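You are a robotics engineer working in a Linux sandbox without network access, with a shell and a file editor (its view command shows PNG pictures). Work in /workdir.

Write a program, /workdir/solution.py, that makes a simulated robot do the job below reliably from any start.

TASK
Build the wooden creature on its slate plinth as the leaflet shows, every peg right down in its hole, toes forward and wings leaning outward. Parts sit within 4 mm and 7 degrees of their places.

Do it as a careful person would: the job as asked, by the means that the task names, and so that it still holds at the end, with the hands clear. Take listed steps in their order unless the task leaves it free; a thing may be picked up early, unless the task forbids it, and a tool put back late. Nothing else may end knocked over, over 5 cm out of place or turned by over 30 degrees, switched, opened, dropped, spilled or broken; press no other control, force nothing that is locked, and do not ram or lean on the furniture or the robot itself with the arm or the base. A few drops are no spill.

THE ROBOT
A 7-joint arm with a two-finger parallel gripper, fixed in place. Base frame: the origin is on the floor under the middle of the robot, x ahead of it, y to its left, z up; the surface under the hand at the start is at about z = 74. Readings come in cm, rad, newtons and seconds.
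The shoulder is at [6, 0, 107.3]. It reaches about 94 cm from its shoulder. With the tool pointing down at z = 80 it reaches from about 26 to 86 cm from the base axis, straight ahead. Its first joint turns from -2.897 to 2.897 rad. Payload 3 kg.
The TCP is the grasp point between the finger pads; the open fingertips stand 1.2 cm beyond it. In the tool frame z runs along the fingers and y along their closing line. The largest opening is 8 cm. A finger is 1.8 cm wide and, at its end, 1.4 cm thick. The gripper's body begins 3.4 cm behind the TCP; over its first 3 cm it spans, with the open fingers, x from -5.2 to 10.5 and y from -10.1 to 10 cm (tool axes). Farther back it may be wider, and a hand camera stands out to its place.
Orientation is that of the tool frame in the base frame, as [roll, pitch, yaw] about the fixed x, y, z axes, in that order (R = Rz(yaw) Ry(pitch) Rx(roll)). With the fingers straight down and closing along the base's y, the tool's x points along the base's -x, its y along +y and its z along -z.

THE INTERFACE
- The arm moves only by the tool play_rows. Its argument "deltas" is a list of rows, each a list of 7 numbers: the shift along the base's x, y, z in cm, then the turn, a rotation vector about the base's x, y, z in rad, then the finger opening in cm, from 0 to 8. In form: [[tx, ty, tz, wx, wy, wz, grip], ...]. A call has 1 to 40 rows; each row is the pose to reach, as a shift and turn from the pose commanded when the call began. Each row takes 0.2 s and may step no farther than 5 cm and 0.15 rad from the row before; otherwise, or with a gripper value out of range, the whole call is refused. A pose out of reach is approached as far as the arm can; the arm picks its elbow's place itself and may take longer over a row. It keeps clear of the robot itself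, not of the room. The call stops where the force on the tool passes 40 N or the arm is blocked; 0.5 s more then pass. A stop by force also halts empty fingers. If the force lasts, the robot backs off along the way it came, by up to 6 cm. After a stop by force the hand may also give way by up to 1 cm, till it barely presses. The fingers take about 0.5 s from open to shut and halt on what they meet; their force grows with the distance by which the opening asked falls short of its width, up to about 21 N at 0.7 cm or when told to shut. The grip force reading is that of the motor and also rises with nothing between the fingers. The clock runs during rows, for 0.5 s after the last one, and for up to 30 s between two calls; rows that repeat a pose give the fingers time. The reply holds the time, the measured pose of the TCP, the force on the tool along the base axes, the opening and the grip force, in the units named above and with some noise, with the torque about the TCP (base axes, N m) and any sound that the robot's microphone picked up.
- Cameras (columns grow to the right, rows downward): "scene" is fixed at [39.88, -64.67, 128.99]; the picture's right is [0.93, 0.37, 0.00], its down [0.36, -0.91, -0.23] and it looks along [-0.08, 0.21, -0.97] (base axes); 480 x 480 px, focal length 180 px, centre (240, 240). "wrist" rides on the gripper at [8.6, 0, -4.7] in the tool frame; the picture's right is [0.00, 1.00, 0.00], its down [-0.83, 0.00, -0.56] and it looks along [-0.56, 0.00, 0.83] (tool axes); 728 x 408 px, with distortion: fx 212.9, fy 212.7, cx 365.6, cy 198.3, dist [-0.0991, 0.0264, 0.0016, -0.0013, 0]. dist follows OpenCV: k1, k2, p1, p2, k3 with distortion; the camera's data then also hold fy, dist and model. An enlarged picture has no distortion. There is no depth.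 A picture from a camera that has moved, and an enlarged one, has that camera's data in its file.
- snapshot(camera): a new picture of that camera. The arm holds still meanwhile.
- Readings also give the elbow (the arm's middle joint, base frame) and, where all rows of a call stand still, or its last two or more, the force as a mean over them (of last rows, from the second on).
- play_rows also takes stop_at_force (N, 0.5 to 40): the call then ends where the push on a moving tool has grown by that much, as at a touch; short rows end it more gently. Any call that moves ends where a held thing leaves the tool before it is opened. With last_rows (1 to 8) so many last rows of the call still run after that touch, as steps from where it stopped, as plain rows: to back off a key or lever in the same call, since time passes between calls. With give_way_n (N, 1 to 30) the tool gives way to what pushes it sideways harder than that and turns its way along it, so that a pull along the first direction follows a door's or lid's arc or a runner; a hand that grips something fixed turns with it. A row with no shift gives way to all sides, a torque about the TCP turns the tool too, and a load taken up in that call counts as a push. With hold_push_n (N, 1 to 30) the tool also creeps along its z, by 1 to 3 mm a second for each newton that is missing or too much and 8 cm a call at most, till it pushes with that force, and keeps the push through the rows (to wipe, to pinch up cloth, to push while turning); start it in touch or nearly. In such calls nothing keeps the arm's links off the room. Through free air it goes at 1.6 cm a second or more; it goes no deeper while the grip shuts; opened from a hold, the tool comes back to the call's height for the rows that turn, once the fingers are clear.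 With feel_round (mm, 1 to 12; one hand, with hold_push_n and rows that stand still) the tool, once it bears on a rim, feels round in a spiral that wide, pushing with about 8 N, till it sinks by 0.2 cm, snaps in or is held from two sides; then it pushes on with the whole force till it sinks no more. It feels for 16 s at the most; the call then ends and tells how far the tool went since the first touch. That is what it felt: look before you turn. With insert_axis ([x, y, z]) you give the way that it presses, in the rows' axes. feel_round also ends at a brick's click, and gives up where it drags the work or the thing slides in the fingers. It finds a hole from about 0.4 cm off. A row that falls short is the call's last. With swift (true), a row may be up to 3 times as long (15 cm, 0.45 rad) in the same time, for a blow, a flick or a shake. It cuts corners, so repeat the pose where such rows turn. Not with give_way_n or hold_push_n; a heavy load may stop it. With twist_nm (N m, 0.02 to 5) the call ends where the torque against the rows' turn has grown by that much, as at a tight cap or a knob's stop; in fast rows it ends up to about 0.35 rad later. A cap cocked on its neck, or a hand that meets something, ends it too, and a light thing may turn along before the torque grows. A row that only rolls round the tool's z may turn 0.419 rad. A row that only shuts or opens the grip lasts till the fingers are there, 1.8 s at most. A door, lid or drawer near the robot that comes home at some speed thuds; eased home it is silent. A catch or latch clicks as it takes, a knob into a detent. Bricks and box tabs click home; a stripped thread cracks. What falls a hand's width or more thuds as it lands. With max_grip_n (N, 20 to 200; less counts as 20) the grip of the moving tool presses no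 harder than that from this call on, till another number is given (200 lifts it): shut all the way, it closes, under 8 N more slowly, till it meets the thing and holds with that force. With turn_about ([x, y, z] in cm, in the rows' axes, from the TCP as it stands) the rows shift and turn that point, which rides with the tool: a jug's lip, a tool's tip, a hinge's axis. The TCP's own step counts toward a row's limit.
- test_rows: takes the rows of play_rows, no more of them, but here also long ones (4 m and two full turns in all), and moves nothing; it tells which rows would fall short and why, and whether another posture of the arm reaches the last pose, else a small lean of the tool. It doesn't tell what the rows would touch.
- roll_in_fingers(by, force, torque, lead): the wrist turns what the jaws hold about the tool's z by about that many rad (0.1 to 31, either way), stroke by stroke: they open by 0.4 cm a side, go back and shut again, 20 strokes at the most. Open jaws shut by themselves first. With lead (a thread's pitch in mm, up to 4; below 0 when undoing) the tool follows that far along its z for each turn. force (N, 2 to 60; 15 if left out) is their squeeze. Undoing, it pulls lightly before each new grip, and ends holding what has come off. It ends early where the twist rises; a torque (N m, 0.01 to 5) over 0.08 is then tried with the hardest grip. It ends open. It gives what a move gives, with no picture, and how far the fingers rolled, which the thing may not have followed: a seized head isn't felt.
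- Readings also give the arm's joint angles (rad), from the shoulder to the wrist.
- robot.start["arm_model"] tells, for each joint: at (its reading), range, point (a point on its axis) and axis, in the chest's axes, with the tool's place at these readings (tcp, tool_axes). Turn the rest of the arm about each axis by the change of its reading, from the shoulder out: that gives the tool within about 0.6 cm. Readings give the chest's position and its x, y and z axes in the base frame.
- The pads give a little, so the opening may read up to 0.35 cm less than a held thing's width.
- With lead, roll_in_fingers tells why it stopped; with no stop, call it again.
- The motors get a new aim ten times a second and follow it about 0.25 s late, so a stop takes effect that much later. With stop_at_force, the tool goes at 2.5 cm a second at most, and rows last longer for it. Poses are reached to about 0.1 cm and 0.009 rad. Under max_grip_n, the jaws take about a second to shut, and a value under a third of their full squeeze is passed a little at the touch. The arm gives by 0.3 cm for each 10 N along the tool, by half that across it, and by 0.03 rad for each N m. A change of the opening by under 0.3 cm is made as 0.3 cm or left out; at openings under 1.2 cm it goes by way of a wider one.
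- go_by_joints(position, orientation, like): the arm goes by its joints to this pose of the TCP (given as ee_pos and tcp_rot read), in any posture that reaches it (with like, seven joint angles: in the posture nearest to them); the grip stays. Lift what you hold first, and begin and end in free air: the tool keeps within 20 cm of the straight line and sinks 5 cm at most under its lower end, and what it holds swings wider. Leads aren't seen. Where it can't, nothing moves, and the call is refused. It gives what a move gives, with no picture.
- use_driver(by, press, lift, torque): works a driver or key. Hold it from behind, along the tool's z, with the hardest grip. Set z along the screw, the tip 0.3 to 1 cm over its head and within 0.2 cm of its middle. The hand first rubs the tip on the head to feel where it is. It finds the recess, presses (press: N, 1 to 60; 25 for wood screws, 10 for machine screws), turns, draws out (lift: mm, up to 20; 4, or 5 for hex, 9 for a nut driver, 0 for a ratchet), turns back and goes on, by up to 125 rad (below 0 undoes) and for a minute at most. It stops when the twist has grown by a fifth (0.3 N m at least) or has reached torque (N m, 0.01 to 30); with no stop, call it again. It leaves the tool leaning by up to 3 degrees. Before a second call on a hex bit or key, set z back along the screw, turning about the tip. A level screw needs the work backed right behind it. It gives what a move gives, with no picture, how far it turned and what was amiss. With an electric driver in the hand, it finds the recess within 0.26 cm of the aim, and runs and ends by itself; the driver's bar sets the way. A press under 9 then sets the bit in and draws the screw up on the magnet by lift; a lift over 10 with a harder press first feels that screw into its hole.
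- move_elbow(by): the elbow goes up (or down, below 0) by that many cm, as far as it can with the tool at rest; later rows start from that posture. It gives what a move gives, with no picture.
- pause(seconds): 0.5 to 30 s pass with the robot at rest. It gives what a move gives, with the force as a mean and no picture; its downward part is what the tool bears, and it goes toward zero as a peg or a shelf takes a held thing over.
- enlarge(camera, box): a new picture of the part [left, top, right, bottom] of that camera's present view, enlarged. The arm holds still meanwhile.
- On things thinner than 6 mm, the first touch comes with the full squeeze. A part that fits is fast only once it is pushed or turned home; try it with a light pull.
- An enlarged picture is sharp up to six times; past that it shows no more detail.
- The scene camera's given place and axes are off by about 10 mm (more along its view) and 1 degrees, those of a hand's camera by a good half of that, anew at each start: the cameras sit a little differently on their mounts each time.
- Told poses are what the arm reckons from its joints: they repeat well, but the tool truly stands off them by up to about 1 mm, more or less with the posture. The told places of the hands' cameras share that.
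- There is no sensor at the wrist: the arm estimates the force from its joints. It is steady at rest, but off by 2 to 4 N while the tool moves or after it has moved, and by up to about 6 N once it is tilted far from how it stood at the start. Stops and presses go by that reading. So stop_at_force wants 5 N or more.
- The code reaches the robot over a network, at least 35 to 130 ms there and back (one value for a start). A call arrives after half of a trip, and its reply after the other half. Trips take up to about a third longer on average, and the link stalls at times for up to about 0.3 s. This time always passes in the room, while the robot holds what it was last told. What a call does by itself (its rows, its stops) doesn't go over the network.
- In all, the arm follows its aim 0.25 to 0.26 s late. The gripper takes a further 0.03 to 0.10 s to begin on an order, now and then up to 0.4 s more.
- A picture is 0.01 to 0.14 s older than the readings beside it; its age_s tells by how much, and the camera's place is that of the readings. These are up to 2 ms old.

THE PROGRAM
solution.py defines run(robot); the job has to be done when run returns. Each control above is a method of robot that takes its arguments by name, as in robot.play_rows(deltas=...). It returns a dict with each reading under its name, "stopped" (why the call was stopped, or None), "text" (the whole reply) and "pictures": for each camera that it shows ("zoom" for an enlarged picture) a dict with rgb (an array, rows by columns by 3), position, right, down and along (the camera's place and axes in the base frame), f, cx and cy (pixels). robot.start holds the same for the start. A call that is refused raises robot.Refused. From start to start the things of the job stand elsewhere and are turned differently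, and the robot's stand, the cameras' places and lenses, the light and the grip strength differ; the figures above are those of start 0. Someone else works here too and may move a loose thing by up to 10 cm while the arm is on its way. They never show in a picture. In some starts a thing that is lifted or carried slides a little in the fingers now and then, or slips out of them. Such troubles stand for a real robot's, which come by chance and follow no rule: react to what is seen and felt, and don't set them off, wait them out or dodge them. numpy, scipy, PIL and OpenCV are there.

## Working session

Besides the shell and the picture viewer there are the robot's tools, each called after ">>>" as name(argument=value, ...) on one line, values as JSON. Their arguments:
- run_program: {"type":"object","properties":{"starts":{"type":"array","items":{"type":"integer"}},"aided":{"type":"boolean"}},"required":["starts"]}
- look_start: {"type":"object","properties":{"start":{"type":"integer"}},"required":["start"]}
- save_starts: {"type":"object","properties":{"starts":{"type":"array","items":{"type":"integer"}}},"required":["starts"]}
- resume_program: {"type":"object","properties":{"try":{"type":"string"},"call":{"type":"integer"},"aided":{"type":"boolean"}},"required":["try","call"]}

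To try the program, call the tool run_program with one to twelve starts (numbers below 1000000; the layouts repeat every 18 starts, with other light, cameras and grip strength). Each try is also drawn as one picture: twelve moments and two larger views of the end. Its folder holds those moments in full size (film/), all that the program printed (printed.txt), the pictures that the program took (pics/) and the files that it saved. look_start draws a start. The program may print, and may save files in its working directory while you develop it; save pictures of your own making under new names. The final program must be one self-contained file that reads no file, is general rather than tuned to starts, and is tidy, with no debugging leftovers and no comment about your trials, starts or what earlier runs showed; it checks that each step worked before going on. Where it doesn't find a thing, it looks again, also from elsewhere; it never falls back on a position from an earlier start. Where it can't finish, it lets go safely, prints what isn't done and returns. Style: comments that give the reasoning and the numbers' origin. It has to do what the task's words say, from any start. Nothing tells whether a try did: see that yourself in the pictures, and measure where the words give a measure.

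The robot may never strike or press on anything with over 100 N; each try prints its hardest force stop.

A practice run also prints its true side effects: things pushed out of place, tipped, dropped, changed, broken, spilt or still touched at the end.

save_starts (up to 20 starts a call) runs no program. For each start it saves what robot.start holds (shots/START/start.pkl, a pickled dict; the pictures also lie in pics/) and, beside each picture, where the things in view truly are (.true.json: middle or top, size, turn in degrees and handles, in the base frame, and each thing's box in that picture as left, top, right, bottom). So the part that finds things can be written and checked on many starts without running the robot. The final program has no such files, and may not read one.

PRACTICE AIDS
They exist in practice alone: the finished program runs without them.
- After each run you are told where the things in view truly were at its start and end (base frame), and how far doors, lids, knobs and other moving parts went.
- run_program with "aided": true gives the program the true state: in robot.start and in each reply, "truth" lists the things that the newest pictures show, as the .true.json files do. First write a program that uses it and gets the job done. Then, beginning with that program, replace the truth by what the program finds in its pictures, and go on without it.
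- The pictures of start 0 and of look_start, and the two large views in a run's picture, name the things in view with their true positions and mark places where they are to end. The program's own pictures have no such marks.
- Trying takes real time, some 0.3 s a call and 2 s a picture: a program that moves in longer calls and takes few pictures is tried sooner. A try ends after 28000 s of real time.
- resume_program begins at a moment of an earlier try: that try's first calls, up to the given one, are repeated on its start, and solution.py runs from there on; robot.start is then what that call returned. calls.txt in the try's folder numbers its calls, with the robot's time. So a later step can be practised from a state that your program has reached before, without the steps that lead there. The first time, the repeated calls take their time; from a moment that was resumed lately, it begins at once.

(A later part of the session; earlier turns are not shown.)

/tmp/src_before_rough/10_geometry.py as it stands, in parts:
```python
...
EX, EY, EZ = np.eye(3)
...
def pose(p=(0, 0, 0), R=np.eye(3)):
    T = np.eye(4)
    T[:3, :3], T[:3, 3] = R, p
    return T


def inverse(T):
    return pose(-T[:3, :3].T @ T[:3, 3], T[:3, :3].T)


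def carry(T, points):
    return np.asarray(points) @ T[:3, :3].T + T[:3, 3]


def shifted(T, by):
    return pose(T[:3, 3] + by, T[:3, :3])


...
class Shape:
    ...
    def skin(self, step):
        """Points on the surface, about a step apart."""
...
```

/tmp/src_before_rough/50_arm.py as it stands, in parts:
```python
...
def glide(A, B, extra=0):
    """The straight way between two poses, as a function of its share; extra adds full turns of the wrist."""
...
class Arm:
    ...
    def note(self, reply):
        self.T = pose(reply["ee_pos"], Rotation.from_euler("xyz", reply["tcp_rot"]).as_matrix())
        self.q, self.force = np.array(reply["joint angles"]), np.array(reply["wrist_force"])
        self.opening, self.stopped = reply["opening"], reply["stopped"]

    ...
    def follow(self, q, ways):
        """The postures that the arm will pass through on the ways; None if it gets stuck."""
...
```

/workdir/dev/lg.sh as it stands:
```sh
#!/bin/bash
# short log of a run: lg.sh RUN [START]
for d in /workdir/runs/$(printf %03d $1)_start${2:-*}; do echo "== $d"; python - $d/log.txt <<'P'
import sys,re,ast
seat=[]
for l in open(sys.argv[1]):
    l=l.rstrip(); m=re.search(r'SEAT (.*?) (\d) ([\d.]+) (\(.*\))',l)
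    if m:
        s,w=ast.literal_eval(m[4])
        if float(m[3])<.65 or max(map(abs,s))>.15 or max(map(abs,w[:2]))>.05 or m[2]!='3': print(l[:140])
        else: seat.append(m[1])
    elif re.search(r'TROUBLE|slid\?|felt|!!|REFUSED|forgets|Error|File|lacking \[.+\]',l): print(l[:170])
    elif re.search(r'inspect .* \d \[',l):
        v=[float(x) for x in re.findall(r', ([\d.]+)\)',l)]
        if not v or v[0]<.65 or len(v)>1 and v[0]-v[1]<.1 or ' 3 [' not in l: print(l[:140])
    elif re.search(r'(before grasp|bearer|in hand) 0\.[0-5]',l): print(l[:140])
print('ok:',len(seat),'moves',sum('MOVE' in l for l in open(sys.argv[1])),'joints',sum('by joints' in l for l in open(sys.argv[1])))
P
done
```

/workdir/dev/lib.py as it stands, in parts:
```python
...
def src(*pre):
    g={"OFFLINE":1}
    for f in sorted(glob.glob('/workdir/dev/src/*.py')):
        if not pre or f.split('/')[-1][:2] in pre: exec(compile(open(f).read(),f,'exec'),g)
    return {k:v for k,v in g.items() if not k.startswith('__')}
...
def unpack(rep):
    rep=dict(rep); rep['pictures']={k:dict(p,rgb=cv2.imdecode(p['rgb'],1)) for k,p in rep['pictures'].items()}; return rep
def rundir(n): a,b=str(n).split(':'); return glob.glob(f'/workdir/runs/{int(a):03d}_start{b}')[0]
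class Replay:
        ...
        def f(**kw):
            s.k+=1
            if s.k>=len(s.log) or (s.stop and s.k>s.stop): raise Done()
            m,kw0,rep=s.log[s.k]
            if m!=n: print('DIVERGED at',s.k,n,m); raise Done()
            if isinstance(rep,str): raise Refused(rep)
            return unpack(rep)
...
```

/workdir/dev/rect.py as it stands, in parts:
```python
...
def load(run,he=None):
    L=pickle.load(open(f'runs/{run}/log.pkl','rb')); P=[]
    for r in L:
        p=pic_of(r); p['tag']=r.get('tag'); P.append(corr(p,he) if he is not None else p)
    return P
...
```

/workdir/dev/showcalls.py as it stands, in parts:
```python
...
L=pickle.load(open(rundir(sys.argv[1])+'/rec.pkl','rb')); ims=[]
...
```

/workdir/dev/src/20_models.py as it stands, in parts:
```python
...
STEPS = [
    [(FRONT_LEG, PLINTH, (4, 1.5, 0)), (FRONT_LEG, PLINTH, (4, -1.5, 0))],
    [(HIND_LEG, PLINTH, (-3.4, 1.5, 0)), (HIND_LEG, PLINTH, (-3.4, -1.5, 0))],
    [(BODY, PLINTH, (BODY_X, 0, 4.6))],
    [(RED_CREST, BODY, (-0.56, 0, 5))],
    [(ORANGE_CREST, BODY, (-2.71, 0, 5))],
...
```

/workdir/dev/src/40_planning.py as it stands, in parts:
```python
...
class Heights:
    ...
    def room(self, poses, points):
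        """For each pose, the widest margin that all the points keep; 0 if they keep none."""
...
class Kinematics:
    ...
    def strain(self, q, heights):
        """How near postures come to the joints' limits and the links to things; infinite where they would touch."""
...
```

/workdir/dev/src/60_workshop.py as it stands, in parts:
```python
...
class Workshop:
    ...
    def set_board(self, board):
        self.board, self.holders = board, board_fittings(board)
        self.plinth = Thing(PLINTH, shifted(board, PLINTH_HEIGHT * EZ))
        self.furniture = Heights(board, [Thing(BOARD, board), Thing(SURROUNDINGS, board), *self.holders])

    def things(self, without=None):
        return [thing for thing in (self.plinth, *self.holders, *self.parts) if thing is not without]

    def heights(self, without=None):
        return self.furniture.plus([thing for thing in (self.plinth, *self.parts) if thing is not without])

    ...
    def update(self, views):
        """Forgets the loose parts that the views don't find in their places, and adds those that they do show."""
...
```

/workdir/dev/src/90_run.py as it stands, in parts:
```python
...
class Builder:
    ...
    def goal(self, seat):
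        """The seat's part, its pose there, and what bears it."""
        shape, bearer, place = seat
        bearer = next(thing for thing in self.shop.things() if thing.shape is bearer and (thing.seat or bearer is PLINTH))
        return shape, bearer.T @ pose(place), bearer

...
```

```bash
cd /workdir/dev; ./lg.sh 17; cat /tmp/rt_a.txt /tmp/rt_b.txt
```

```text
== /workdir/runs/017_start0
[85]   felt ([-0.05, -0.22, -0.03], [0.003, 0.002, 0.031]) [-2.1 -0.3  8.4]
[426]   slid? 0.82 ([0.0, -0.01, 0.1], [-0.005, -0.041, -0.001])
[510]   slid? 0.9 ([0.2, -0.08, -0.21], [-0.018, -0.059, 0.084])
[545]   in hand 0.41 ([-0.13, -0.02, -0.08], [0.009, 0.01, -0.005]) 0.88
[545]   slid? 0.9 ([-0.67, 0.01, 0.68], [-0.001, 0.012, -0.016])
[611]   slid? 0.65 ([-0.07, -0.01, 0.15], [-0.017, -0.02, 0.026])
[613] SEAT left wing 0 0.0 ([0.0, 0.0, 0.0], [0.0, 0.0, 0.0])
[613] inspect left wing 0 []
[613] TROUBLE the left wing is not where it was
[613] searched, lacking ['left wing']
[613] searched, lacking ['left wing']
[637]   in hand 0.25 ([-0.06, 0.01, -0.09], [0.013, 0.007, -0.009]) 1.72
[637]   slid? 0.93 ([-0.04, 0.02, -0.13], [0.06, -0.076, -0.125])
[662]   in hand 0.37 ([0.07, -0.04, 0.05], [-0.008, 0.018, 0.016]) 4.16
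[662]   slid? 0.99 ([0.04, -0.02, -0.06], [-0.065, 0.023, 0.076])
[671] SEAT right wing 0 0.0 ([0.0, 0.0, 0.0], [0.0, 0.0, 0.0])
[671] searched, lacking ['left wing']
[671] inspect right wing 0 []
[671] TROUBLE the right wing is not where it was
[681]   forgets horn [ 64.1 -33.1  75.3]
[755] searched, lacking ['left wing', 'right wing']
[829] searched, lacking ['left wing', 'right wing']
[903] searched, lacking ['left wing', 'right wing']
[903] TROUBLE the left wing is not to be found
[977] searched, lacking ['left wing', 'right wing']
[1047] searched, lacking ['left wing', 'right wing']
[1047] TROUBLE the left wing is not to be found
[1125] searched, lacking ['left wing', 'right wing']
[1203] searched, lacking ['left wing', 'right wing']
[1203] TROUBLE the left wing is not to be found
[1281] searched, lacking ['left wing', 'right wing']
[1360] searched, lacking ['left wing', 'right wing']
[1360] TROUBLE the left wing is not to be found
ok: 9 moves 15 joints 437
== /workdir/runs/017_start3
[203]   felt ([-0.04, 0.12, -0.17], [0.008, 0.0, 0.003]) [ 4.3 -1.3  6.2]
[512] SEAT neck 0 0.0 ([0.0, 0.0, 0.0], [0.0, 0.0, 0.0])
[512] inspect neck 0 []
[512] TROUBLE the neck is not where it was
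[512] searched, lacking ['neck']
[512] searched, lacking ['neck']
[512] TROUBLE the neck is not to be found
[512] searched, lacking ['neck']
[512] searched, lacking ['neck']
[512] TROUBLE the neck is not to be found
[512] searched, lacking ['neck']
[512] searched, lacking ['neck']
[512] TROUBLE the neck is not to be found
[512] searched, lacking ['neck']
[512] searched, lacking ['neck']
[512] TROUBLE the neck is not to be found
[512] searched, lacking ['neck']
[512] searched, lacking ['neck']
[512] TROUBLE the neck is not to be found
ok: 8 moves 11 joints 1179
== /workdir/runs/017_start4
[565] TROUBLE the fingers did not close on the left wing as they should
[599] TROUBLE the arm finds no way there
[634] TROUBLE the arm finds no way there
[668] TROUBLE the arm finds no way there
[702] TROUBLE the arm finds no way there
[737] TROUBLE the arm finds no way there
ok: 9 moves 16 joints 21
0  front leg 8.1 p0 w2.4 g0.7 t2/0 c0.2/0.2 table | 4.5 p0 w2.4 g1.0 t37/53 c0.5/0.6 plinth
0  neck 8.1 p-1 w2.4 g1.4 t0/2 c0.1/0.1 table | 4.1 p0 w1.0 g0.5 t29/60 c0.4/0.7 body
0  left wing 7.3 p3 w4.2 g2.2 t3/75 c0.4/2.2 body
0  right wing 10.7 p-1 w1.9 g1.9 t16/22 c0.3/0.4 table | 5.6 p3 w4.2 g1.7 t53/53 c0.7/0.7 body
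0  horn 7.5 p0 w1.5 g1.7 t13/90 c1.3/2.0 head
0 moves 18 time 252
2  front leg 8.8 p-1 w6.9 g1.2 t26/24 c0.5/0.2 table | 4.5 p0 w2.4 g0.8 t37/53 c0.7/0.6 plinth
2  left wing 7.8 p3 w4.2 g2.2 t2/75 c1.0/2.1 body
2  right wing 10.5 p-1 w4.2 g1.4 t26/26 c0.5/0.4 table | 5.7 p3 w4.2 g1.7 t53/53 c0.8/0.7 body
2  horn 7.2 p0 w1.5 g1.0 t8/82 c2.2/1.5 head
2 moves 17 time 166
3  front leg 11.0 p0 w2.4 g0.7 t7/7 c0.2/0.2 table | 7.4 p0 w2.4 g0.8 t30/60 c0.4/0.8 holder | 2.9 p1 w1.4 g0.3 t0/0 c0.1/0.1 plinth
3  left wing 11.5 p-1 w4.9 g2.0 t13/16 c0.4/0.2 table | 6.4 p3 w4.2 g1.5 t9/83 c0.1/2.3 body
3  horn 6.9 p0 w1.5 g0.9 t4/90 c1.4/2.0 head
3  horn 10.9 p-1 w1.5 g1.4 t26/29 c0.5/0.4 table | 6.1 p0 w1.5 g1.3 t10/83 c0.4/1.9 head
3 moves 19 time 164
4  front leg 8.5 p-1 w5.5 g1.2 t0/1 c0.2/0.1 table | 4.6 p0 w2.4 g1.0 t45/45 c0.6/0.5 plinth
4  left wing 12.1 p-1 w3.1 g2.2 t13/25 c0.1/0.2 table | 7.0 p3 w4.2 g2.2 t2/75 c0.2/2.1 body
4  right wing 10.3 p-1 w1.8 g1.9 t0/0 c0.1/0.1 table | 5.8 p3 w4.2 g1.7 t53/53 c0.7/0.8 body
4 moves 18 time 123
5  front leg 8.6 p0 w2.4 g0.8 t14/15 c0.2/0.3 table | 4.8 p0 w2.4 g0.9 t45/45 c0.8/0.6 plinth
5  left wing 11.1 p-1 w2.6 g1.9 t0/2 c0.1/0.1 table | 6.5 p3 w4.2 g2.1 t9/83 c0.2/1.7 body
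5  right wing 12.4 p-1 w4.3 g1.3 t0/4 c0.2/0.1 table | 8.4 p3 w4.2 g1.6 t44/31 c0.6/0.3 holder | 3.4 p0 w0.6 g0.2 t22/22 c0.3/0.3 body
5  horn 10.5 p-1 w4.8 g1.1 t13/19 c0.6/0.3 table | 5.9 p0 w1.5 g1.1 t6/90 c0.4/1.9 head
5 moves 20 time 141
6  front leg 8.3 p0 w2.4 g0.8 t15/15 c0.2/0.2 table | 4.5 p0 w2.4 g0.7 t38/53 c0.7/0.6 plinth
6  left wing 10.8 p-1 w4.3 g1.2 t13/15 c0.4/0.2 table | 6.5 p3 w4.2 g1.5 t9/83 c0.2/2.3 body
6  right wing 10.7 p-1 w3.0 g2.1 t26/26 c0.3/0.2 table | 5.6 p3 w4.2 g1.7 t46/60 c0.6/0.8 body
6 moves 18 time 226
7  front leg 8.3 p0 w2.4 g1.1 t16/75 c0.4/1.4 holder | 2.9 p1 w1.4 g0.3 t0/0 c0.1/0.1 plinth
7  front leg 11.5 p-1 w5.5 g1.2 t0/1 c0.1/0.1 table | 7.7 p0 w2.4 g1.0 t30/60 c0.4/0.8 holder | 3.0 p0 w2.4 g0.4 t2/2 c0.1/0.1 plinth
7  left wing 8.4 p3 w4.2 g2.4 t1/75 c1.4/2.1 body
7  right wing 10.3 p3 w4.2 g2.3 t17/60 c0.5/1.2 holder | 3.8 p0 w0.6 g0.2 t34/34 c0.6/0.5 body
7  horn 10.0 p-1 w4.8 g1.2 t0/4 c0.2/0.2 table | 5.9 p0 w1.5 g1.3 t10/83 c0.4/1.7 head
7 moves 20 time 158
8  front leg 11.4 p-1 w2.7 g1.9 t28/28 c0.4/0.4 table | 6.2 p0 w2.4 g0.9 t53/38 c1.5/1.3 plinth
8  front leg 8.2 p-1 w6.9 g1.1 t0/1 c0.1/0.1 table | 4.4 p0 w2.4 g0.9 t45/45 c0.6/0.5 plinth
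8  left wing 11.3 p3 w4.2 g3.2 t38/38 c1.4/0.8 holder | 3.4 p0 w0.6 g0.3 t18/18 c0.3/0.3 body
8  right wing 10.3 p-1 w4.3 g1.3 t13/27 c0.1/0.3 table | 6.1 p3 w4.2 g1.7 t53/53 c1.0/0.8 body
8  horn inf p0 w1.5 g0.7 t87/0 cinf/inf head
8 FAILED horn
8 moves 19 time 175
9 EARLY horn 9.8 p-1 w1.5 g1.2 t0/3 c0.1/0.1 table
9  front leg 8.5 p0 w2.4 g1.0 t22/68 c1.1/1.0 holder | 2.9 p1 w1.4 g0.3 t0/0 c0.1/0.1 plinth
9  front leg 9.6 p-1 w6.9 g1.1 t0/1 c0.2/0.1 table | 5.6 p0 w2.4 g1.0 t52/38 c1.6/0.5 plinth
9  neck 7.8 p-1 w3.3 g1.1 t0/2 c0.1/0.1 table | 4.1 p0 w1.0 g0.5 t29/60 c0.4/0.7 body
9  left wing 7.0 p3 w4.2 g2.2 t22/75 c0.2/2.1 body
9  right wing 9.7 p-1 w4.2 g1.2 t9/14 c0.2/0.2 table | 5.6 p3 w4.2 g1.7 t46/60 c0.6/0.8 body
9  horn 10.7 p-1 w4.8 g1.3 t0/6 c0.2/0.4 table | 6.3 p0 w1.5 g1.3 t10/83 c0.4/2.0 head
9 moves 21 time 284
12 EARLY head 14.2 p2 w6.8 g1.3 t52/30 c1.0/0.4 table
12  front leg 9.0 p-1 w2.6 g1.5 t13/14 c0.2/0.2 table | 4.6 p0 w2.4 g1.0 t38/53 c0.5/0.7 plinth
12  front leg 8.3 p0 w2.4 g0.7 t1/0 c0.2/0.2 table | 4.6 p0 w2.4 g0.8 t45/45 c0.8/0.6 plinth
12  left wing 6.8 p3 w4.2 g2.1 t5/83 c0.4/1.8 body
12  right wing 10.8 p-1 w3.2 g2.3 t9/7 c0.3/0.1 table | 5.7 p3 w4.2 g1.7 t53/53 c0.7/0.7 body
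12  head 9.0 p2 w6.8 g2.0 t60/30 c0.9/0.6 table | 3.0 p0 w3.8 g0.3 t0/0 c0.1/0.1 neck
12 moves 20 time 261
13  left wing 6.9 p3 w4.2 g2.1 t16/83 c0.6/1.7 body
13  right wing 10.6 p-1 w2.6 g1.7 t13/13 c0.6/0.1 table | 5.6 p3 w4.2 g1.7 t46/60 c0.6/0.8 body
13 moves 16 time 94
14  front leg 8.8 p-1 w2.5 g1.5 t0/1 c0.2/0.1 table | 4.5 p0 w2.4 g0.7 t38/53 c0.7/0.6 plinth
14  front leg 8.8 p-1 w6.9 g1.1 t0/1 c0.2/0.1 table | 4.9 p0 w2.4 g1.0 t45/45 c0.6/0.8 plinth
14  left wing 8.5 p3 w4.2 g2.2 t14/75 c1.8/2.1 body
14  right wing 10.7 p-1 w3.0 g2.1 t13/27 c0.2/0.3 table | 5.6 p3 w4.2 g1.7 t46/60 c0.6/0.8 body
14  horn 10.4 p-1 w4.8 g1.2 t13/13 c0.3/0.2 table | 6.2 p0 w1.5 g1.3 t10/83 c0.4/1.9 head
14 moves 19 time 137
15  front leg 8.3 p1 w1.4 g0.7 t42/45 c1.5/0.6 holder | 3.0 p0 w2.4 g0.4 t2/2 c0.1/0.1 plinth
15  left wing 11.2 p-1 w3.1 g1.9 t0/1 c0.1/0.1 table | 6.6 p3 w4.2 g1.5 t9/83 c0.1/2.4 body
15  right wing 10.2 p-1 w1.8 g1.8 t0/0 c0.1/0.1 table | 5.7 p3 w4.2 g1.7 t53/53 c0.7/0.7 body
15  horn 10.7 p0 w1.5 g1.2 t11/16 c0.2/0.5 table | 6.3 p0 w1.5 g1.3 t10/83 c0.4/2.1 head
15 moves 19 time 197
16  front leg 7.7 p0 w2.4 g1.1 t31/60 c0.4/0.8 holder | 2.9 p1 w1.4 g0.3 t0/0 c0.1/0.1 plinth
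16  front leg 9.4 p-1 w5.0 g1.1 t0/1 c0.1/0.1 table | 5.7 p0 w2.4 g0.9 t30/60 c0.6/1.7 plinth
16  neck 7.5 p0 w1.0 g0.5 t8/9 c0.3/0.1 table | 4.1 p0 w1.0 g0.5 t29/60 c0.4/0.7 body
16  left wing 7.4 p3 w4.2 g2.2 t15/75 c0.5/2.2 body
16  right wing 12.7 p-1 w4.3 g1.2 t0/16 c0.1/0.2 table | 8.8 p3 w4.2 g1.6 t37/38 c0.4/0.4 holder | 4.0 p1 w0.6 g0.5 t22/22 c0.6/0.3 body
16 moves 20 time 182
17  front leg 8.0 p0 w2.4 g1.2 t23/68 c0.3/1.1 holder | 2.9 p1 w1.4 g0.3 t0/0 c0.1/0.1 plinth
17  front leg 11.8 p-1 w4.6 g1.4 t13/11 c0.2/0.1 table | 7.5 p0 w2.4 g0.8 t30/60 c0.4/0.8 holder | 3.0 p0 w2.4 g0.4 t2/2 c0.1/0.1 plinth
17  left wing 8.2 p3 w4.2 g2.2 t2/75 c1.4/2.1 body
17  right wing 10.8 p-1 w4.3 g1.3 t40/44 c0.9/0.5 table | 5.6 p3 w4.2 g1.7 t46/60 c0.6/0.8 body
17  horn 7.5 p0 w1.5 g2.4 t53/38 c1.6/1.0 head
17 moves 19 time 189
1  front leg 13.8 p-1 w4.6 g1.7 t28/54 c1.2/1.6 table | 6.7 p0 w2.4 g1.0 t53/38 c2.0/1.3 plinth
1  left wing 7.0 p3 w4.2 g2.2 t2/75 c0.2/2.1 body
1  right wing inf p0 w0.6 g0.4 t97/16 cinf/0.3 body
1 FAILED right wing
1  horn 14.4 p-1 w1.3 g2.1 t43/50 c1.4/1.8 table | 6.6 p0 w1.5 g1.3 t10/83 c0.4/2.3 head
1 moves 17 time 118
```

```bash
cd /workdir/dev; grep -v "by joints" ../runs/017_start3/log.txt | grep -B22 -A2 "SEAT neck" | cut -c1-200; grep -v "by joints" ../runs/017_start0/log.txt | sed -n '/MOVE left wing/,/SEAT right wing/p' | cut -c1-220;  grep -v "by joints" ../runs/017_start4/log.txt | sed -n '/inspect left wing/,$p' | head -50 | cut -c1-220; cat calls.py showcalls.py
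```

```text
[461]   down ([0.0, -0.0, 0.06], [0.003, 0.001, -0.001]) [-0.6  0.   0. ] 
[462]   in hand 0.94 ([-0.02, 0.02, 0.01], [0.001, -0.002, 0.002]) 1.21
[462]   seen ([-0.03, -0.02, 0.04], [0.004, 0.003, -0.003])
[463]   opened 3.01 [-0.6 -0.2  0. ]
[473]     elbow [0.34 0.34 0.09] [0.03 0.  ] 
[474] SEAT tail 3 0.85 ([0.02, 0.01, 0.05], [-0.002, -0.011, 0.005])
[477]     elbow [0.31 0.08 0.  ] [0.05 0.  ] 
[486] inspect neck 3 [('neck', 0.96)]
[486]   moved by ([0.04, -0.02, 0.0], [0.004, -0.002, 0.019]) [70.72 23.43 75.82]
[486] MOVE neck 5.0 p0 w1.0 g0.5 t22/67 c1.1/0.9 body
[490]     elbow [0.55 0.41 0.05] [0.04 0.  ] 
[493]   before grasp 0.97 ([-0.06, -0.01, 0.0], [-0.005, 0.004, 0.001])
[499]   at grasp ([0.09, 0.02, -0.02], [0.004, -0.001, -0.003]) [ 0.4 -0.9  0. ]
[500]   shut 0.94 1.0 [ 0.3 -0.8  0. ]
[502]   in hand 0.82 ([0.01, -0.0, 0.0], [0.003, -0.004, -0.0]) 0.94
[505]   in hand 0.92 ([0.01, -0.0, 0.0], [0.001, -0.004, 0.0]) 0.94
[505]   bearer 0.91 ([0.09, 0.0, -0.01], [0.0, -0.002, -0.001])
[508]   over hole ([-0.0, -0.01, 2.08], [-0.002, -0.003, -0.002]) [ 0.9 -1.8 -0.6]
[509]   down ([-0.02, 0.01, 0.05], [-0.002, -0.003, -0.002]) [ 1.2 -1.2  1.4] 
[510]   in hand 0.96 ([0.01, -0.0, 0.02], [0.001, 0.001, 0.001]) 0.94
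[510]   seen ([-0.03, 0.03, 0.06], [-0.002, -0.001, -0.002])
[511]   opened 2.74 [ 0.9 -1.  -1.4]
[512] SEAT neck 0 0.0 ([0.0, 0.0, 0.0], [0.0, 0.0, 0.0])
[512] inspect neck 0 []
[512] TROUBLE the neck is not where it was
[583] MOVE left wing 6.9 p3 w4.2 g1.8 t2/76 c0.4/2.2 body
[587]     elbow [ 0.27  0.27 -0.  ] [0.02 0.  ] 
[589]   before grasp 0.97 ([0.01, -0.02, -0.0], [-0.002, 0.0, -0.003])
[595]   at grasp ([-0.02, 0.03, -0.06], [0.004, 0.001, 0.001]) [ 0.  -1.2  1. ]
[596]   shut 4.2 4.23 [ 0.4 -0.5  0.5]
[598]   in hand 0.97 ([-0.08, -0.02, -0.15], [0.006, -0.001, 0.002]) 4.2
[602]     elbow [0.77 0.36 0.  ] [0.02 0.  ] 
[605]   in hand 0.66 ([0.08, 0.05, 0.03], [-0.009, -0.005, 0.031]) 4.16
[605]   bearer 1.0 ([0.01, -0.01, 0.01], [-0.0, 0.0, 0.001])
[609]   over hole ([0.03, -0.04, 2.11], [0.003, 0.004, 0.003]) [-1.3  0.   5.4]
[610]   down ([0.02, 0.0, 0.12], [0.005, -0.001, 0.004]) [-2.5  1.5 10.8] 
[611]   in hand 0.62 ([0.0, 0.0, 0.01], [-0.001, -0.002, 0.001]) 4.16
[611]   slid? 0.65 ([-0.07, -0.01, 0.15], [-0.017, -0.02, 0.026])
[611]   seen ([0.02, 0.01, 0.11], [0.006, -0.0, 0.005])
[612]   opened 4.96 [-1.8  0.6  5.5]
[613] SEAT left wing 0 0.0 ([0.0, 0.0, 0.0], [0.0, 0.0, 0.0])
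[613] inspect left wing 0 []
[613] TROUBLE the left wing is not where it was
[613] searched, lacking ['left wing']
[613] searched, lacking ['left wing']
[616]     elbow [0.18 0.18 0.  ] [0.03 0.  ] 
[625]     elbow [ 0.22  0.22 -0.01] [0.01 0.  ] 
[628] inspect right wing 3 [('right wing', 0.93), ('left wing', 0.68)]
[628]   moved by ([0.05, 0.04, -0.03], [-0.011, 0.002, 0.015]) [ 82.04 -24.35  75.01]
[628] MOVE right wing 10.7 p-1 w1.9 g1.9 t16/22 c0.3/0.3 table
[632]   before grasp 0.97 ([-0.02, 0.01, -0.03], [-0.002, -0.0, 0.002])
[634]   at grasp ([0.0, -0.03, -0.02], [-0.005, -0.001, 0.007]) [ 0.  -1.   0.4]
[635]   shut 1.72 1.91 [ 0.2 -1.2  2.3]
[637]   in hand 0.25 ([-0.06, 0.01, -0.09], [0.013, 0.007, -0.009]) 1.72
[637]   slid? 0.93 ([-0.04, 0.02, -0.13], [0.06, -0.076, -0.125])
[640]   in hand 1.0 ([0.02, 0.07, 0.02], [0.045, 0.032, 0.005]) 1.72
[641]   laid ([-0.02, -0.0, -0.03], [0.001, 0.002, -0.002]) [0.1 0.4 1.4] 
[642]   opened 3.52 [0.1 0.6 1.5]
[652]     elbow [-0.38 -0.25  0.  ] [0.03 0.  ] 
[653] inspect right wing 3 [('right wing', 0.99), ('left wing', 0.14)]
[653]   moved by ([-0.06, -0.08, -0.04], [0.003, -0.019, -0.005]) [ 64.71 -40.3   76.95]
[653] MOVE right wing 5.8 p3 w4.2 g1.7 t53/53 c0.8/0.7 body
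[657]   before grasp 0.98 ([-0.0, -0.04, -0.01], [-0.009, 0.004, -0.002])
[659]   at grasp ([-0.01, 0.01, -0.0], [-0.005, -0.002, 0.0]) [1.5 1.7 2.2]
[660]   shut 4.16 4.23 [1.2 1.2 1.8]
[662]   in hand 0.37 ([0.07, -0.04, 0.05], [-0.008, 0.018, 0.016]) 4.16
[662]   slid? 0.99 ([0.04, -0.02, -0.06], [-0.065, 0.023, 0.076])
[665]   in hand 0.91 ([-0.06, -0.03, -0.03], [0.004, -0.003, 0.003]) 4.16
[665]   bearer 0.66 ([0.03, -0.07, 0.04], [-0.001, 0.0, 0.002])
[667]   over hole ([-0.01, -0.01, 2.12], [0.002, -0.002, -0.005]) [-2.2  0.2  4.6]
[668]   down ([-0.02, -0.0, 0.04], [0.004, -0.002, -0.007]) [-0.3  1.1  6.8] 
[669]   in hand 0.77 ([-0.03, 0.02, 0.03], [-0.002, -0.003, -0.001]) 4.16
[669]   seen ([-0.04, 0.05, 0.04], [0.007, -0.002, -0.005])
[670]   opened 5.88 [-0.6  0.4  4.3]
[671] SEAT right wing 0 0.0 ([0.0, 0.0, 0.0], [0.0, 0.0, 0.0])
[552] inspect left wing 3 [('left wing', 0.98), ('right wing', 0.66)]
[552]   moved by ([0.02, -0.02, -0.01], [0.003, -0.001, 0.004]) [ 82.48 -31.59  74.72]
[552] MOVE left wing 12.4 p-1 w3.1 g2.2 t13/25 c0.5/0.2 table
[556]     elbow [-0.44 -0.35  0.02] [0.03 0.  ] 
[558]   before grasp 0.99 ([0.05, 0.04, 0.0], [0.001, -0.001, 0.005])
[564]   at grasp ([-0.02, 0.02, -0.06], [-0.001, 0.0, 0.0]) [-2.2 -0.5  0.7]
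[565]   shut 0.0 3.08 [-2.1 -0.5  0.7]
[565] TROUBLE the fingers did not close on the left wing as they should
[573] searched, lacking []
[590]     elbow [0.   0.   0.01] [0.04 0.  ] 
[593] inspect left wing 3 [('left wing', 0.98), ('right wing', 0.71)]
[593]   moved by ([-0.0, 0.01, -0.02], [0.001, -0.0, -0.007]) [ 82.48 -31.6   74.69]
[593] MOVE left wing 12.4 p-1 w4.8 g2.3 t0/12 c0.5/0.3 table
[599] TROUBLE the arm finds no way there
[603]     elbow [-0.57  0.   -0.  ] [0.02 0.  ] 
[607] searched, lacking []
[610]     elbow [ 0.11  0.11 -0.01] [0.04 0.  ] 
[625]     elbow [-0.02 -0.02  0.01] [0.05 0.  ] 
[628] inspect left wing 3 [('left wing', 0.98), ('right wing', 0.66)]
[628]   moved by ([0.02, 0.01, 0.01], [0.0, -0.0, -0.0]) [ 82.5  -31.59  74.68]
[628] MOVE left wing 12.4 p-1 w4.8 g2.3 t0/12 c0.5/0.3 table
[634] TROUBLE the arm finds no way there
[638]     elbow [-0.56 -0.02 -0.  ] [0.05 0.  ] 
[642] searched, lacking []
[659]     elbow [-0.   -0.    0.01] [0.01 0.  ] 
[662] inspect left wing 3 [('left wing', 0.98), ('right wing', 0.67)]
[662]   moved by ([-0.03, -0.04, -0.0], [0.0, 0.001, 0.001]) [ 82.48 -31.6   74.72]
[662] MOVE left wing 12.4 p-1 w4.8 g2.3 t0/12 c0.5/0.3 table
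[668] TROUBLE the arm finds no way there
[672]     elbow [-0.56 -0.01 -0.  ] [0.06 0.  ] 
[676] searched, lacking []
[693]     elbow [0.   0.   0.01] [0.04 0.  ] 
[696] inspect left wing 3 [('left wing', 0.98), ('right wing', 0.65)]
[696]   moved by ([-0.01, 0.04, -0.01], [-0.003, 0.002, 0.001]) [ 82.47 -31.6   74.68]
[696] MOVE left wing 12.5 p-1 w4.8 g2.3 t0/12 c0.5/0.3 table
[702] TROUBLE the arm finds no way there
[706]     elbow [-0.56  0.   -0.  ] [0.06 0.  ] 
[710] searched, lacking []
[713]     elbow [ 0.11  0.11 -0.01] [0.04 0.  ] 
[728]     elbow [-0.03 -0.03  0.01] [0.04 0.  ] 
[731] inspect left wing 3 [('left wing', 0.99), ('right wing', 0.65)]
[731]   moved by ([0.01, -0.03, 0.03], [-0.002, -0.001, -0.003]) [ 82.48 -31.58  74.7 ]
[731] MOVE left wing 12.5 p-1 w4.8 g2.3 t0/12 c0.5/0.3 table
[737] TROUBLE the arm finds no way there
# calls.py RUN:START from to
from lib import *
from scipy.spatial.transform import Rotation as Ro
L=pickle.load(open(rundir(sys.argv[1])+'/rec.pkl','rb')); last=None
for k,(n,kw,r) in enumerate(L):
    if isinstance(r,str): print(k,n,'REFUSED',r); continue
    if int(sys.argv[2])<=k<=int(sys.argv[3]):
        if n=='play_rows':
            d=np.array(kw['deltas'][-1]); got=np.r_[np.array(r['ee_pos'])-last['ee_pos'],(Ro.from_euler('xyz',r['tcp_rot'])*Ro.from_euler('xyz',last['tcp_rot']).inv()).as_rotvec()]
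            print(k,len(kw['deltas']),{a:b for a,b in kw.items() if a!='deltas'} or '',d[:3].round(2),d[3:6],'err',(got-d[:6])[:3].round(2),(got-d[:6])[3:],'F',r['wrist_force'],'op',r['opening'],(r['stopped'] or '')[:30])
            if len(sys.argv)>4: print(r['text'].split('chest axes')[-1][60:])
        else: print(k,n)
    if r.get('ee_pos') is not None: last=r
# showcalls.py RUN:START call... : montage of the pictures of those calls
from lib import *
L=pickle.load(open(rundir(sys.argv[1])+'/rec.pkl','rb')); ims=[]
for k in sys.argv[2:]:
    r=L[int(k)][2]
    for p in r['pictures'].values():
        im=cv2.imdecode(p['rgb'],1)[...,::-1].copy(); cv2.putText(im,k,(5,25),0,.8,(0,255,255),2); ims.append(im)
sheet(ims,h=310)
```

```bash
cd /workdir/dev; cat >> lib.py <<'EOF'
def at_call(G,n,call):
    """Builder with the last snapshot before the call and the arm as at the call"""
    d=rundir(n); L=pickle.load(open(d+'/rec.pkl','rb')); S=pickle.load(open(d+'/states.pkl','rb')); c=max(k for k in S if k<=call); s=S[c]
    R=Replay.__new__(Replay); R.log=L; R.start=unpack(L[0][2]); R.k=call; R.stop=None
    W=G['Workshop']; w=W.__new__(W); w.arm=G['Arm'](R); w.camera=G['Camera'](w.arm); w.set_board(s['board']); w.plinth.T=s['plinth']
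    w.camera.mount,w.camera.grey,w.camera.told=s['mount'],s['grey'],s['told']; N={x.name:x for x in G['KIT']}; seats=[x for st in G['STEPS'] for x in st]
    w.parts=[G['Thing'](N[p[0]],p[1]) for p in s['parts']]; T=w.things(); b=G['Builder'](w)
    for t,p in zip(w.parts,s['parts']):
        t.into,t.seat=None if p[2] is None else T[p[2]],None if p[3] is None else seats[p[3]]
        if p[4]: b.checked.add(t)
    nm,kw,r=next(x for x in L[call::-1] if not isinstance(x[2],str) and x[2].get('ee_pos') is not None and x[0]!='test_rows')
    w.arm.note(r); w.arm.grip=kw['deltas'][-1][6] if 'deltas' in kw else r['opening']
    return b
EOF
cat > e1.py <<'EOF'
from lib import *
G=src(); globals().update(G)
for n,call,name in (('17:3',511,'neck'),('17:0',612,'left wing')):
    b=at_call(G,n,call); w=b.shop; arm=w.arm
    t=next(p for p in w.parts if p.shape.name==name); seat=next(s for st in STEPS for s in st if s[0] is t.shape); t.T=b.goal(seat)[1]
    H=w.heights(); print(n,arm.T.round(2),arm.q)
    for dz in (0,1,2,4,6,8,10,14,18):
        T=shifted(arm.T,dz*EZ); f=arm.follow(arm.q,[glide(arm.T,T)])
        print(dz,arm.room([T],H),None if f is None else (f[-1].round(2),arm.kinematics.strain(f[-1:],H)))
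    for dz in (1,2,4,6,8,10,14,18):
        T=arm.T@pose((0,0,-dz)); f=arm.follow(arm.q,[glide(arm.T,T)])
        print('back',dz,arm.room([T],H),None if f is None else (f[-1].round(2),arm.kinematics.strain(f[-1:],H)))
print(arm.kinematics.low,arm.kinematics.high)
EOF
OMP_NUM_THREADS=1 python e1.py; python calls.py 17:4 556 600 | cut -c1-200;  python showcalls.py 17:4 557
```

```text
556 test_rows
557 enlarge
558 2 {'stop_at_force': 7} [ 0.22  0.1  -0.96] [-0. -0.  0.] err [-0.   -0.04  0.05] [ 0.     0.    -0.002] F [-1.7, 0.2, 1.4] op 4.72 
559 7 {'stop_at_force': 7} [ 0.45  0.1  -2.  ] [-0.    -0.     0.002] err [ 0.   -0.   -0.07] [ 0.001  0.003 -0.002] F [-2.1, -0.3, 1.2] op 4.72 
560 1  [-0.    0.    0.05] [0. 0. 0.] err [ 0.01  0.01 -0.04] [ 0.    -0.002  0.002] F [-2.0, -0.2, 1.1] op 4.72 
561 1  [-0.01 -0.    0.04] [0. 0. 0.] err [ 0.01  0.   -0.04] [-0. -0. -0.] F [-1.9, -0.3, 1.1] op 4.72 
562 1  [-0.01 -0.    0.04] [0. 0. 0.] err [-0.    0.01  0.08] [-0. -0. -0.] F [-2.2, -0.4, 0.7] op 4.72 
563 1  [-0.   -0.01 -0.05] [0. 0. 0.] err [0.   0.01 0.05] [-0. -0. -0.] F [-2.2, -0.5, 0.7] op 4.72 
564 2  [0. 0. 0.] [0. 0. 0.] err [0. 0. 0.] [0. 0. 0.] F [-2.1, -0.5, 0.7] op 0.0 
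565 2  [0. 0. 0.] [0. 0. 0.] err [0. 0. 0.] [0. 0. 0.] F [-2.2, -0.4, 0.8] op 1.01 
566 8 {'stop_at_force': 15} [-0.67 -0.09  2.92] [0. 0. 0.] err [ 0.05  0.04 -0.06] [-0.001 -0.    -0.   ] F [-0.7, -1.1, 0.7] op 1.01 
567 test_rows
568 22  [-6.74 -6.06 14.98] [-0.227  0.131  1.825] err [-0.07 -0.02 -0.02] [ 0.005 -0.003  0.002] F [1.3, 0.3, 0.4] op 1.01 
569 enlarge
570 test_rows
571 11  [ 6.85 16.66 -2.57] [-0.257 -0.258  0.776] err [0.04 0.01 0.04] [-0.002  0.001 -0.002] F [-0.4, 0.6, 0.0] op 1.01 
572 enlarge
573 test_rows
574 4  [ 0.08 -1.9  -8.21] [0. 0. 0.] err [-0.04 -0.04 -0.01] [0. 0. 0.] F [-0.8, 0.5, -1.9] op 1.01 
575 enlarge
576 test_rows
577 test_rows
578 11  [-20.24   5.37  28.26] [0. 0. 0.] err [ 0.01  0.03 -0.03] [0. 0. 0.] F [-0.8, -1.7, 0.0] op 1.01 
579 go_by_joints
580 test_rows
581 14  [ 20.79 -10.44 -30.94] [ 0.004  0.    -0.002] err [-0.03  0.03  0.02] [ 0.005 -0.002  0.002] F [-0.6, -0.3, 0.1] op 1.01 
582 enlarge
583 test_rows
584 test_rows
585 14  [-20.77  10.43  30.97] [0. 0. 0.] err [-0.02 -0.03  0.  ] [0. 0. 0.] F [-1.2, -0.9, -0.4] op 1.01 
586 go_by_joints
587 test_rows
588 11  [ 18.44 -10.16 -27.71] [-0.003  0.     0.   ] err [ 0.06 -0.   -0.08] [-0.    -0.001 -0.001] F [-0.7, 0.0, 0.0] op 1.01 
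589 move_elbow
590 test_rows
591 3  [-0.06  0.   -3.96] [0.    0.002 0.001] err [-0.09 -0.05 -0.02] [-0.    -0.001 -0.001] F [-1.0, 1.5, 0.1] op 1.01 
592 enlarge
593 2  [0. 0. 0.] [0. 0. 0.] err [0.   0.   0.01] [-0.    -0.001 -0.   ] F [-1.0, 1.5, 0.1] op 6.44 
594 test_rows
595 14  [-18.35  10.13  31.67] [0. 0. 0.] err [ 0.04  0.04 -0.02] [0. 0. 0.] F [-1.7, 0.4, 0.8] op 6.44 
596 go_by_joints
597 go_by_joints
598 go_by_joints
599 8 {'stop_at_force': 15} [0.01 0.   3.  ] [0. 0. 0.] err [-0.03 -0.05 -0.04] [ 0.002 -0.    -0.002] F [-0.9, -1.1, -0.6] op 6.44 
600 test_rowsTraceback (most recent call last):
  File "/workdir/dev/e1.py", line 5, in <module>
    t=next(p for p in w.parts if p.shape.name==name); seat=next(s for st in STEPS for s in st if s[0] is t.shape); t.T=b.goal(seat)[1]
StopIteration
```

```bash
cd /workdir/dev; sed -i 's/c=max(k for k in S if k<=call); s=S\[c\]/c=max(k for k in S if k<call); s=S[c]/' lib.py; OMP_NUM_THREADS=1 python e1.py
```

```text
17:3 [[-0.38  0.01 -0.92 61.28]
 [-0.    1.    0.01 12.87]
 [ 0.92  0.   -0.38 92.65]
 [ 0.    0.    0.    1.  ]] [0.12  1.335 0.098 0.407 0.185 2.559 0.297]
0 [0.9] None
1 [1.5] None
2 [1.5] None
4 [1.8] None
6 [1.8] None
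8 [1.8] None
10 [1.8] None
14 [1.8] None
18 [1.8] None
back 1 [1.5] None
back 2 [1.8] None
back 4 [1.8] None
back 6 [1.8] None
back 8 [1.8] None
back 10 [1.8] None
back 14 [1.8] None
back 18 [1.8] None
17:0 [[  0.29  -0.7   -0.66  42.75]
 [ -0.08  -0.7    0.71 -39.71]
 [ -0.95  -0.15  -0.26  90.99]
 [  0.     0.     0.     1.  ]] [-0.892  1.33   0.211  0.515 -0.136  2.618 -3.224]
0 [0.5] (array([-0.89,  1.33,  0.21,  0.52, -0.14,  2.62, -3.22]), array([1.235]))
1 [0.5] (array([-0.9 ,  1.3 ,  0.22,  0.56, -0.13,  2.61, -3.22]), array([0.996]))
2 [0.9] (array([-0.9 ,  1.28,  0.22,  0.56, -0.13,  2.62, -3.22]), array([0.957]))
4 [1.5] (array([-0.9 ,  1.26,  0.23,  0.55, -0.13,  2.66, -3.21]), array([0.993]))
6 [1.5] None
8 [1.8] None
10 [1.8] None
14 [1.8] None
18 [1.8] None
back 1 [0.5] None
back 2 [0.5] None
back 4 [1.5] None
back 6 [1.8] None
back 8 [1.8] None
back 10 [1.8] None
back 14 [1.8] None
back 18 [1.1] None
[-2.862 -1.728 -2.862  0.45  -2.862 -0.576 -3.648] [2.862 1.728 2.862 3.037 2.862 3.124 2.077]
```

View /workdir/dev/t.png

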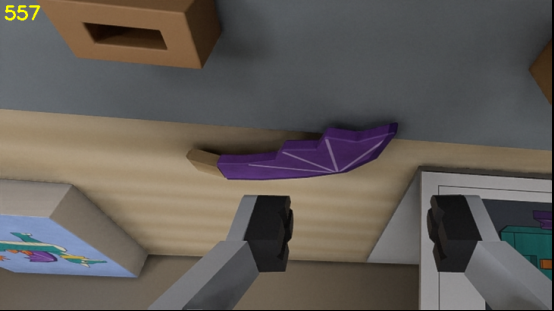

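```bash
cd /workdir/dev; cat > e2.py <<'EOF'
from lib import *
G=src(); globals().update(G)
b=at_call(G,'17:4',563); w=b.shop; arm=w.arm
t=next(p for p in w.parts if p.shape.name=='left wing'); print(t.T.round(2),t.middle)
print(arm.T.round(3))
sk=carry(t.T,t.shape.skin(.12)); loc=carry(inverse(arm.T),sk); u=(np.abs(loc[:,0])<.9)&(loc[:,2]<1.2)
print('wing z range',sk[:,2].min(),sk[:,2].max()); print('under pad',u.sum(),loc[u].min(0),loc[u].max(0), sk[u,2].min(),sk[u,2].max())
print('pad corners',carry(arm.T,[(x,y,1.2) for x in (-.9,.9) for y in (-1.5,1.5)]))
print(carry(t.T,t.shape.corners).round(2)[:13])
EOF
OMP_NUM_THREADS=1 python e2.py; python - <<'EOF'
import sys; sys.path.insert(0,'/workdir/dev')
from lib import *
L=pickle.load(open(rundir('17:4')+'/rec.pkl','rb'))
for k in (563,564): print(L[k][2]['text'][:900])
EOF
```

```text
[[  0.98  -0.18   0.06  84.41]
 [ -0.02   0.2    0.98 -34.81]
 [ -0.19  -0.96   0.2   74.8 ]
 [  0.     0.     0.     1.  ]] [ 82.457 -31.57   74.692]
[[ -0.966  -0.131   0.223  79.9  ]
 [ -0.127   0.991   0.031 -28.08 ]
 [ -0.225   0.002  -0.974  76.97 ]
 [  0.      0.      0.      1.   ]]
wing z range 73.99364541752371 75.5927995250157
t: 762.8
ee_pos: [79.9, -28.08, 76.97]
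tcp_rot: [3.14, 0.227, -3.011]
wrist_force: [-2.2, -0.5, 0.7]
ft_torque: [-0.08, -0.23, 0.17]
opening: 4.72
gripper_force: 0.0
joint angles: [-0.159, 1.138, -0.33, 1.155, 0.593, 0.74, -0.817]
elbow: [37.09, -7.7, 113.4]
joints allow a turn about the tool's z of: [2.967, -3.316]
chest position: [0.01, -0.01, 107.3]
chest axes: [[1.0, 0.0, 0.0], [0.0, 1.0, 0.0], [0.0, 0.0, 1.0]]
t: 764.0
ee_pos: [79.9, -28.08, 76.97]
tcp_rot: [3.14, 0.227, -3.011]
wrist_force: [-2.1, -0.5, 0.7]
mean force: [-2.14, -0.43, 0.71]
ft_torque: [-0.07, -0.22, 0.17]
opening: 0.0
gripper_force: 26.8
joint angles: [-0.159, 1.138, -0.33, 1.155, 0.593, 0.74, -0.817]
elbow: [37.1, -7.7, 113.5]
joints allow a turn about the tool's z of: [2.967, -3.316]
chest position: [0.01, -0.01, 107.3]
chest axes: [[1.0, 0.0, 0.0], [0.0, 1.0, 0.0], [0.0, 0.0, 1.0]]Traceback (most recent call last):
  File "/workdir/dev/e2.py", line 7, in <module>
    print('wing z range',sk[:,2].min(),sk[:,2].max()); print('under pad',u.sum(),loc[u].min(0),loc[u].max(0), sk[u,2].min(),sk[u,2].max())
                                                                                 ~~~~~~~~~~^^^
    return umr_minimum(a, axis, None, out, keepdims, initial, where)
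ValueError: zero-size array to reduction operation minimum which has no identity
```

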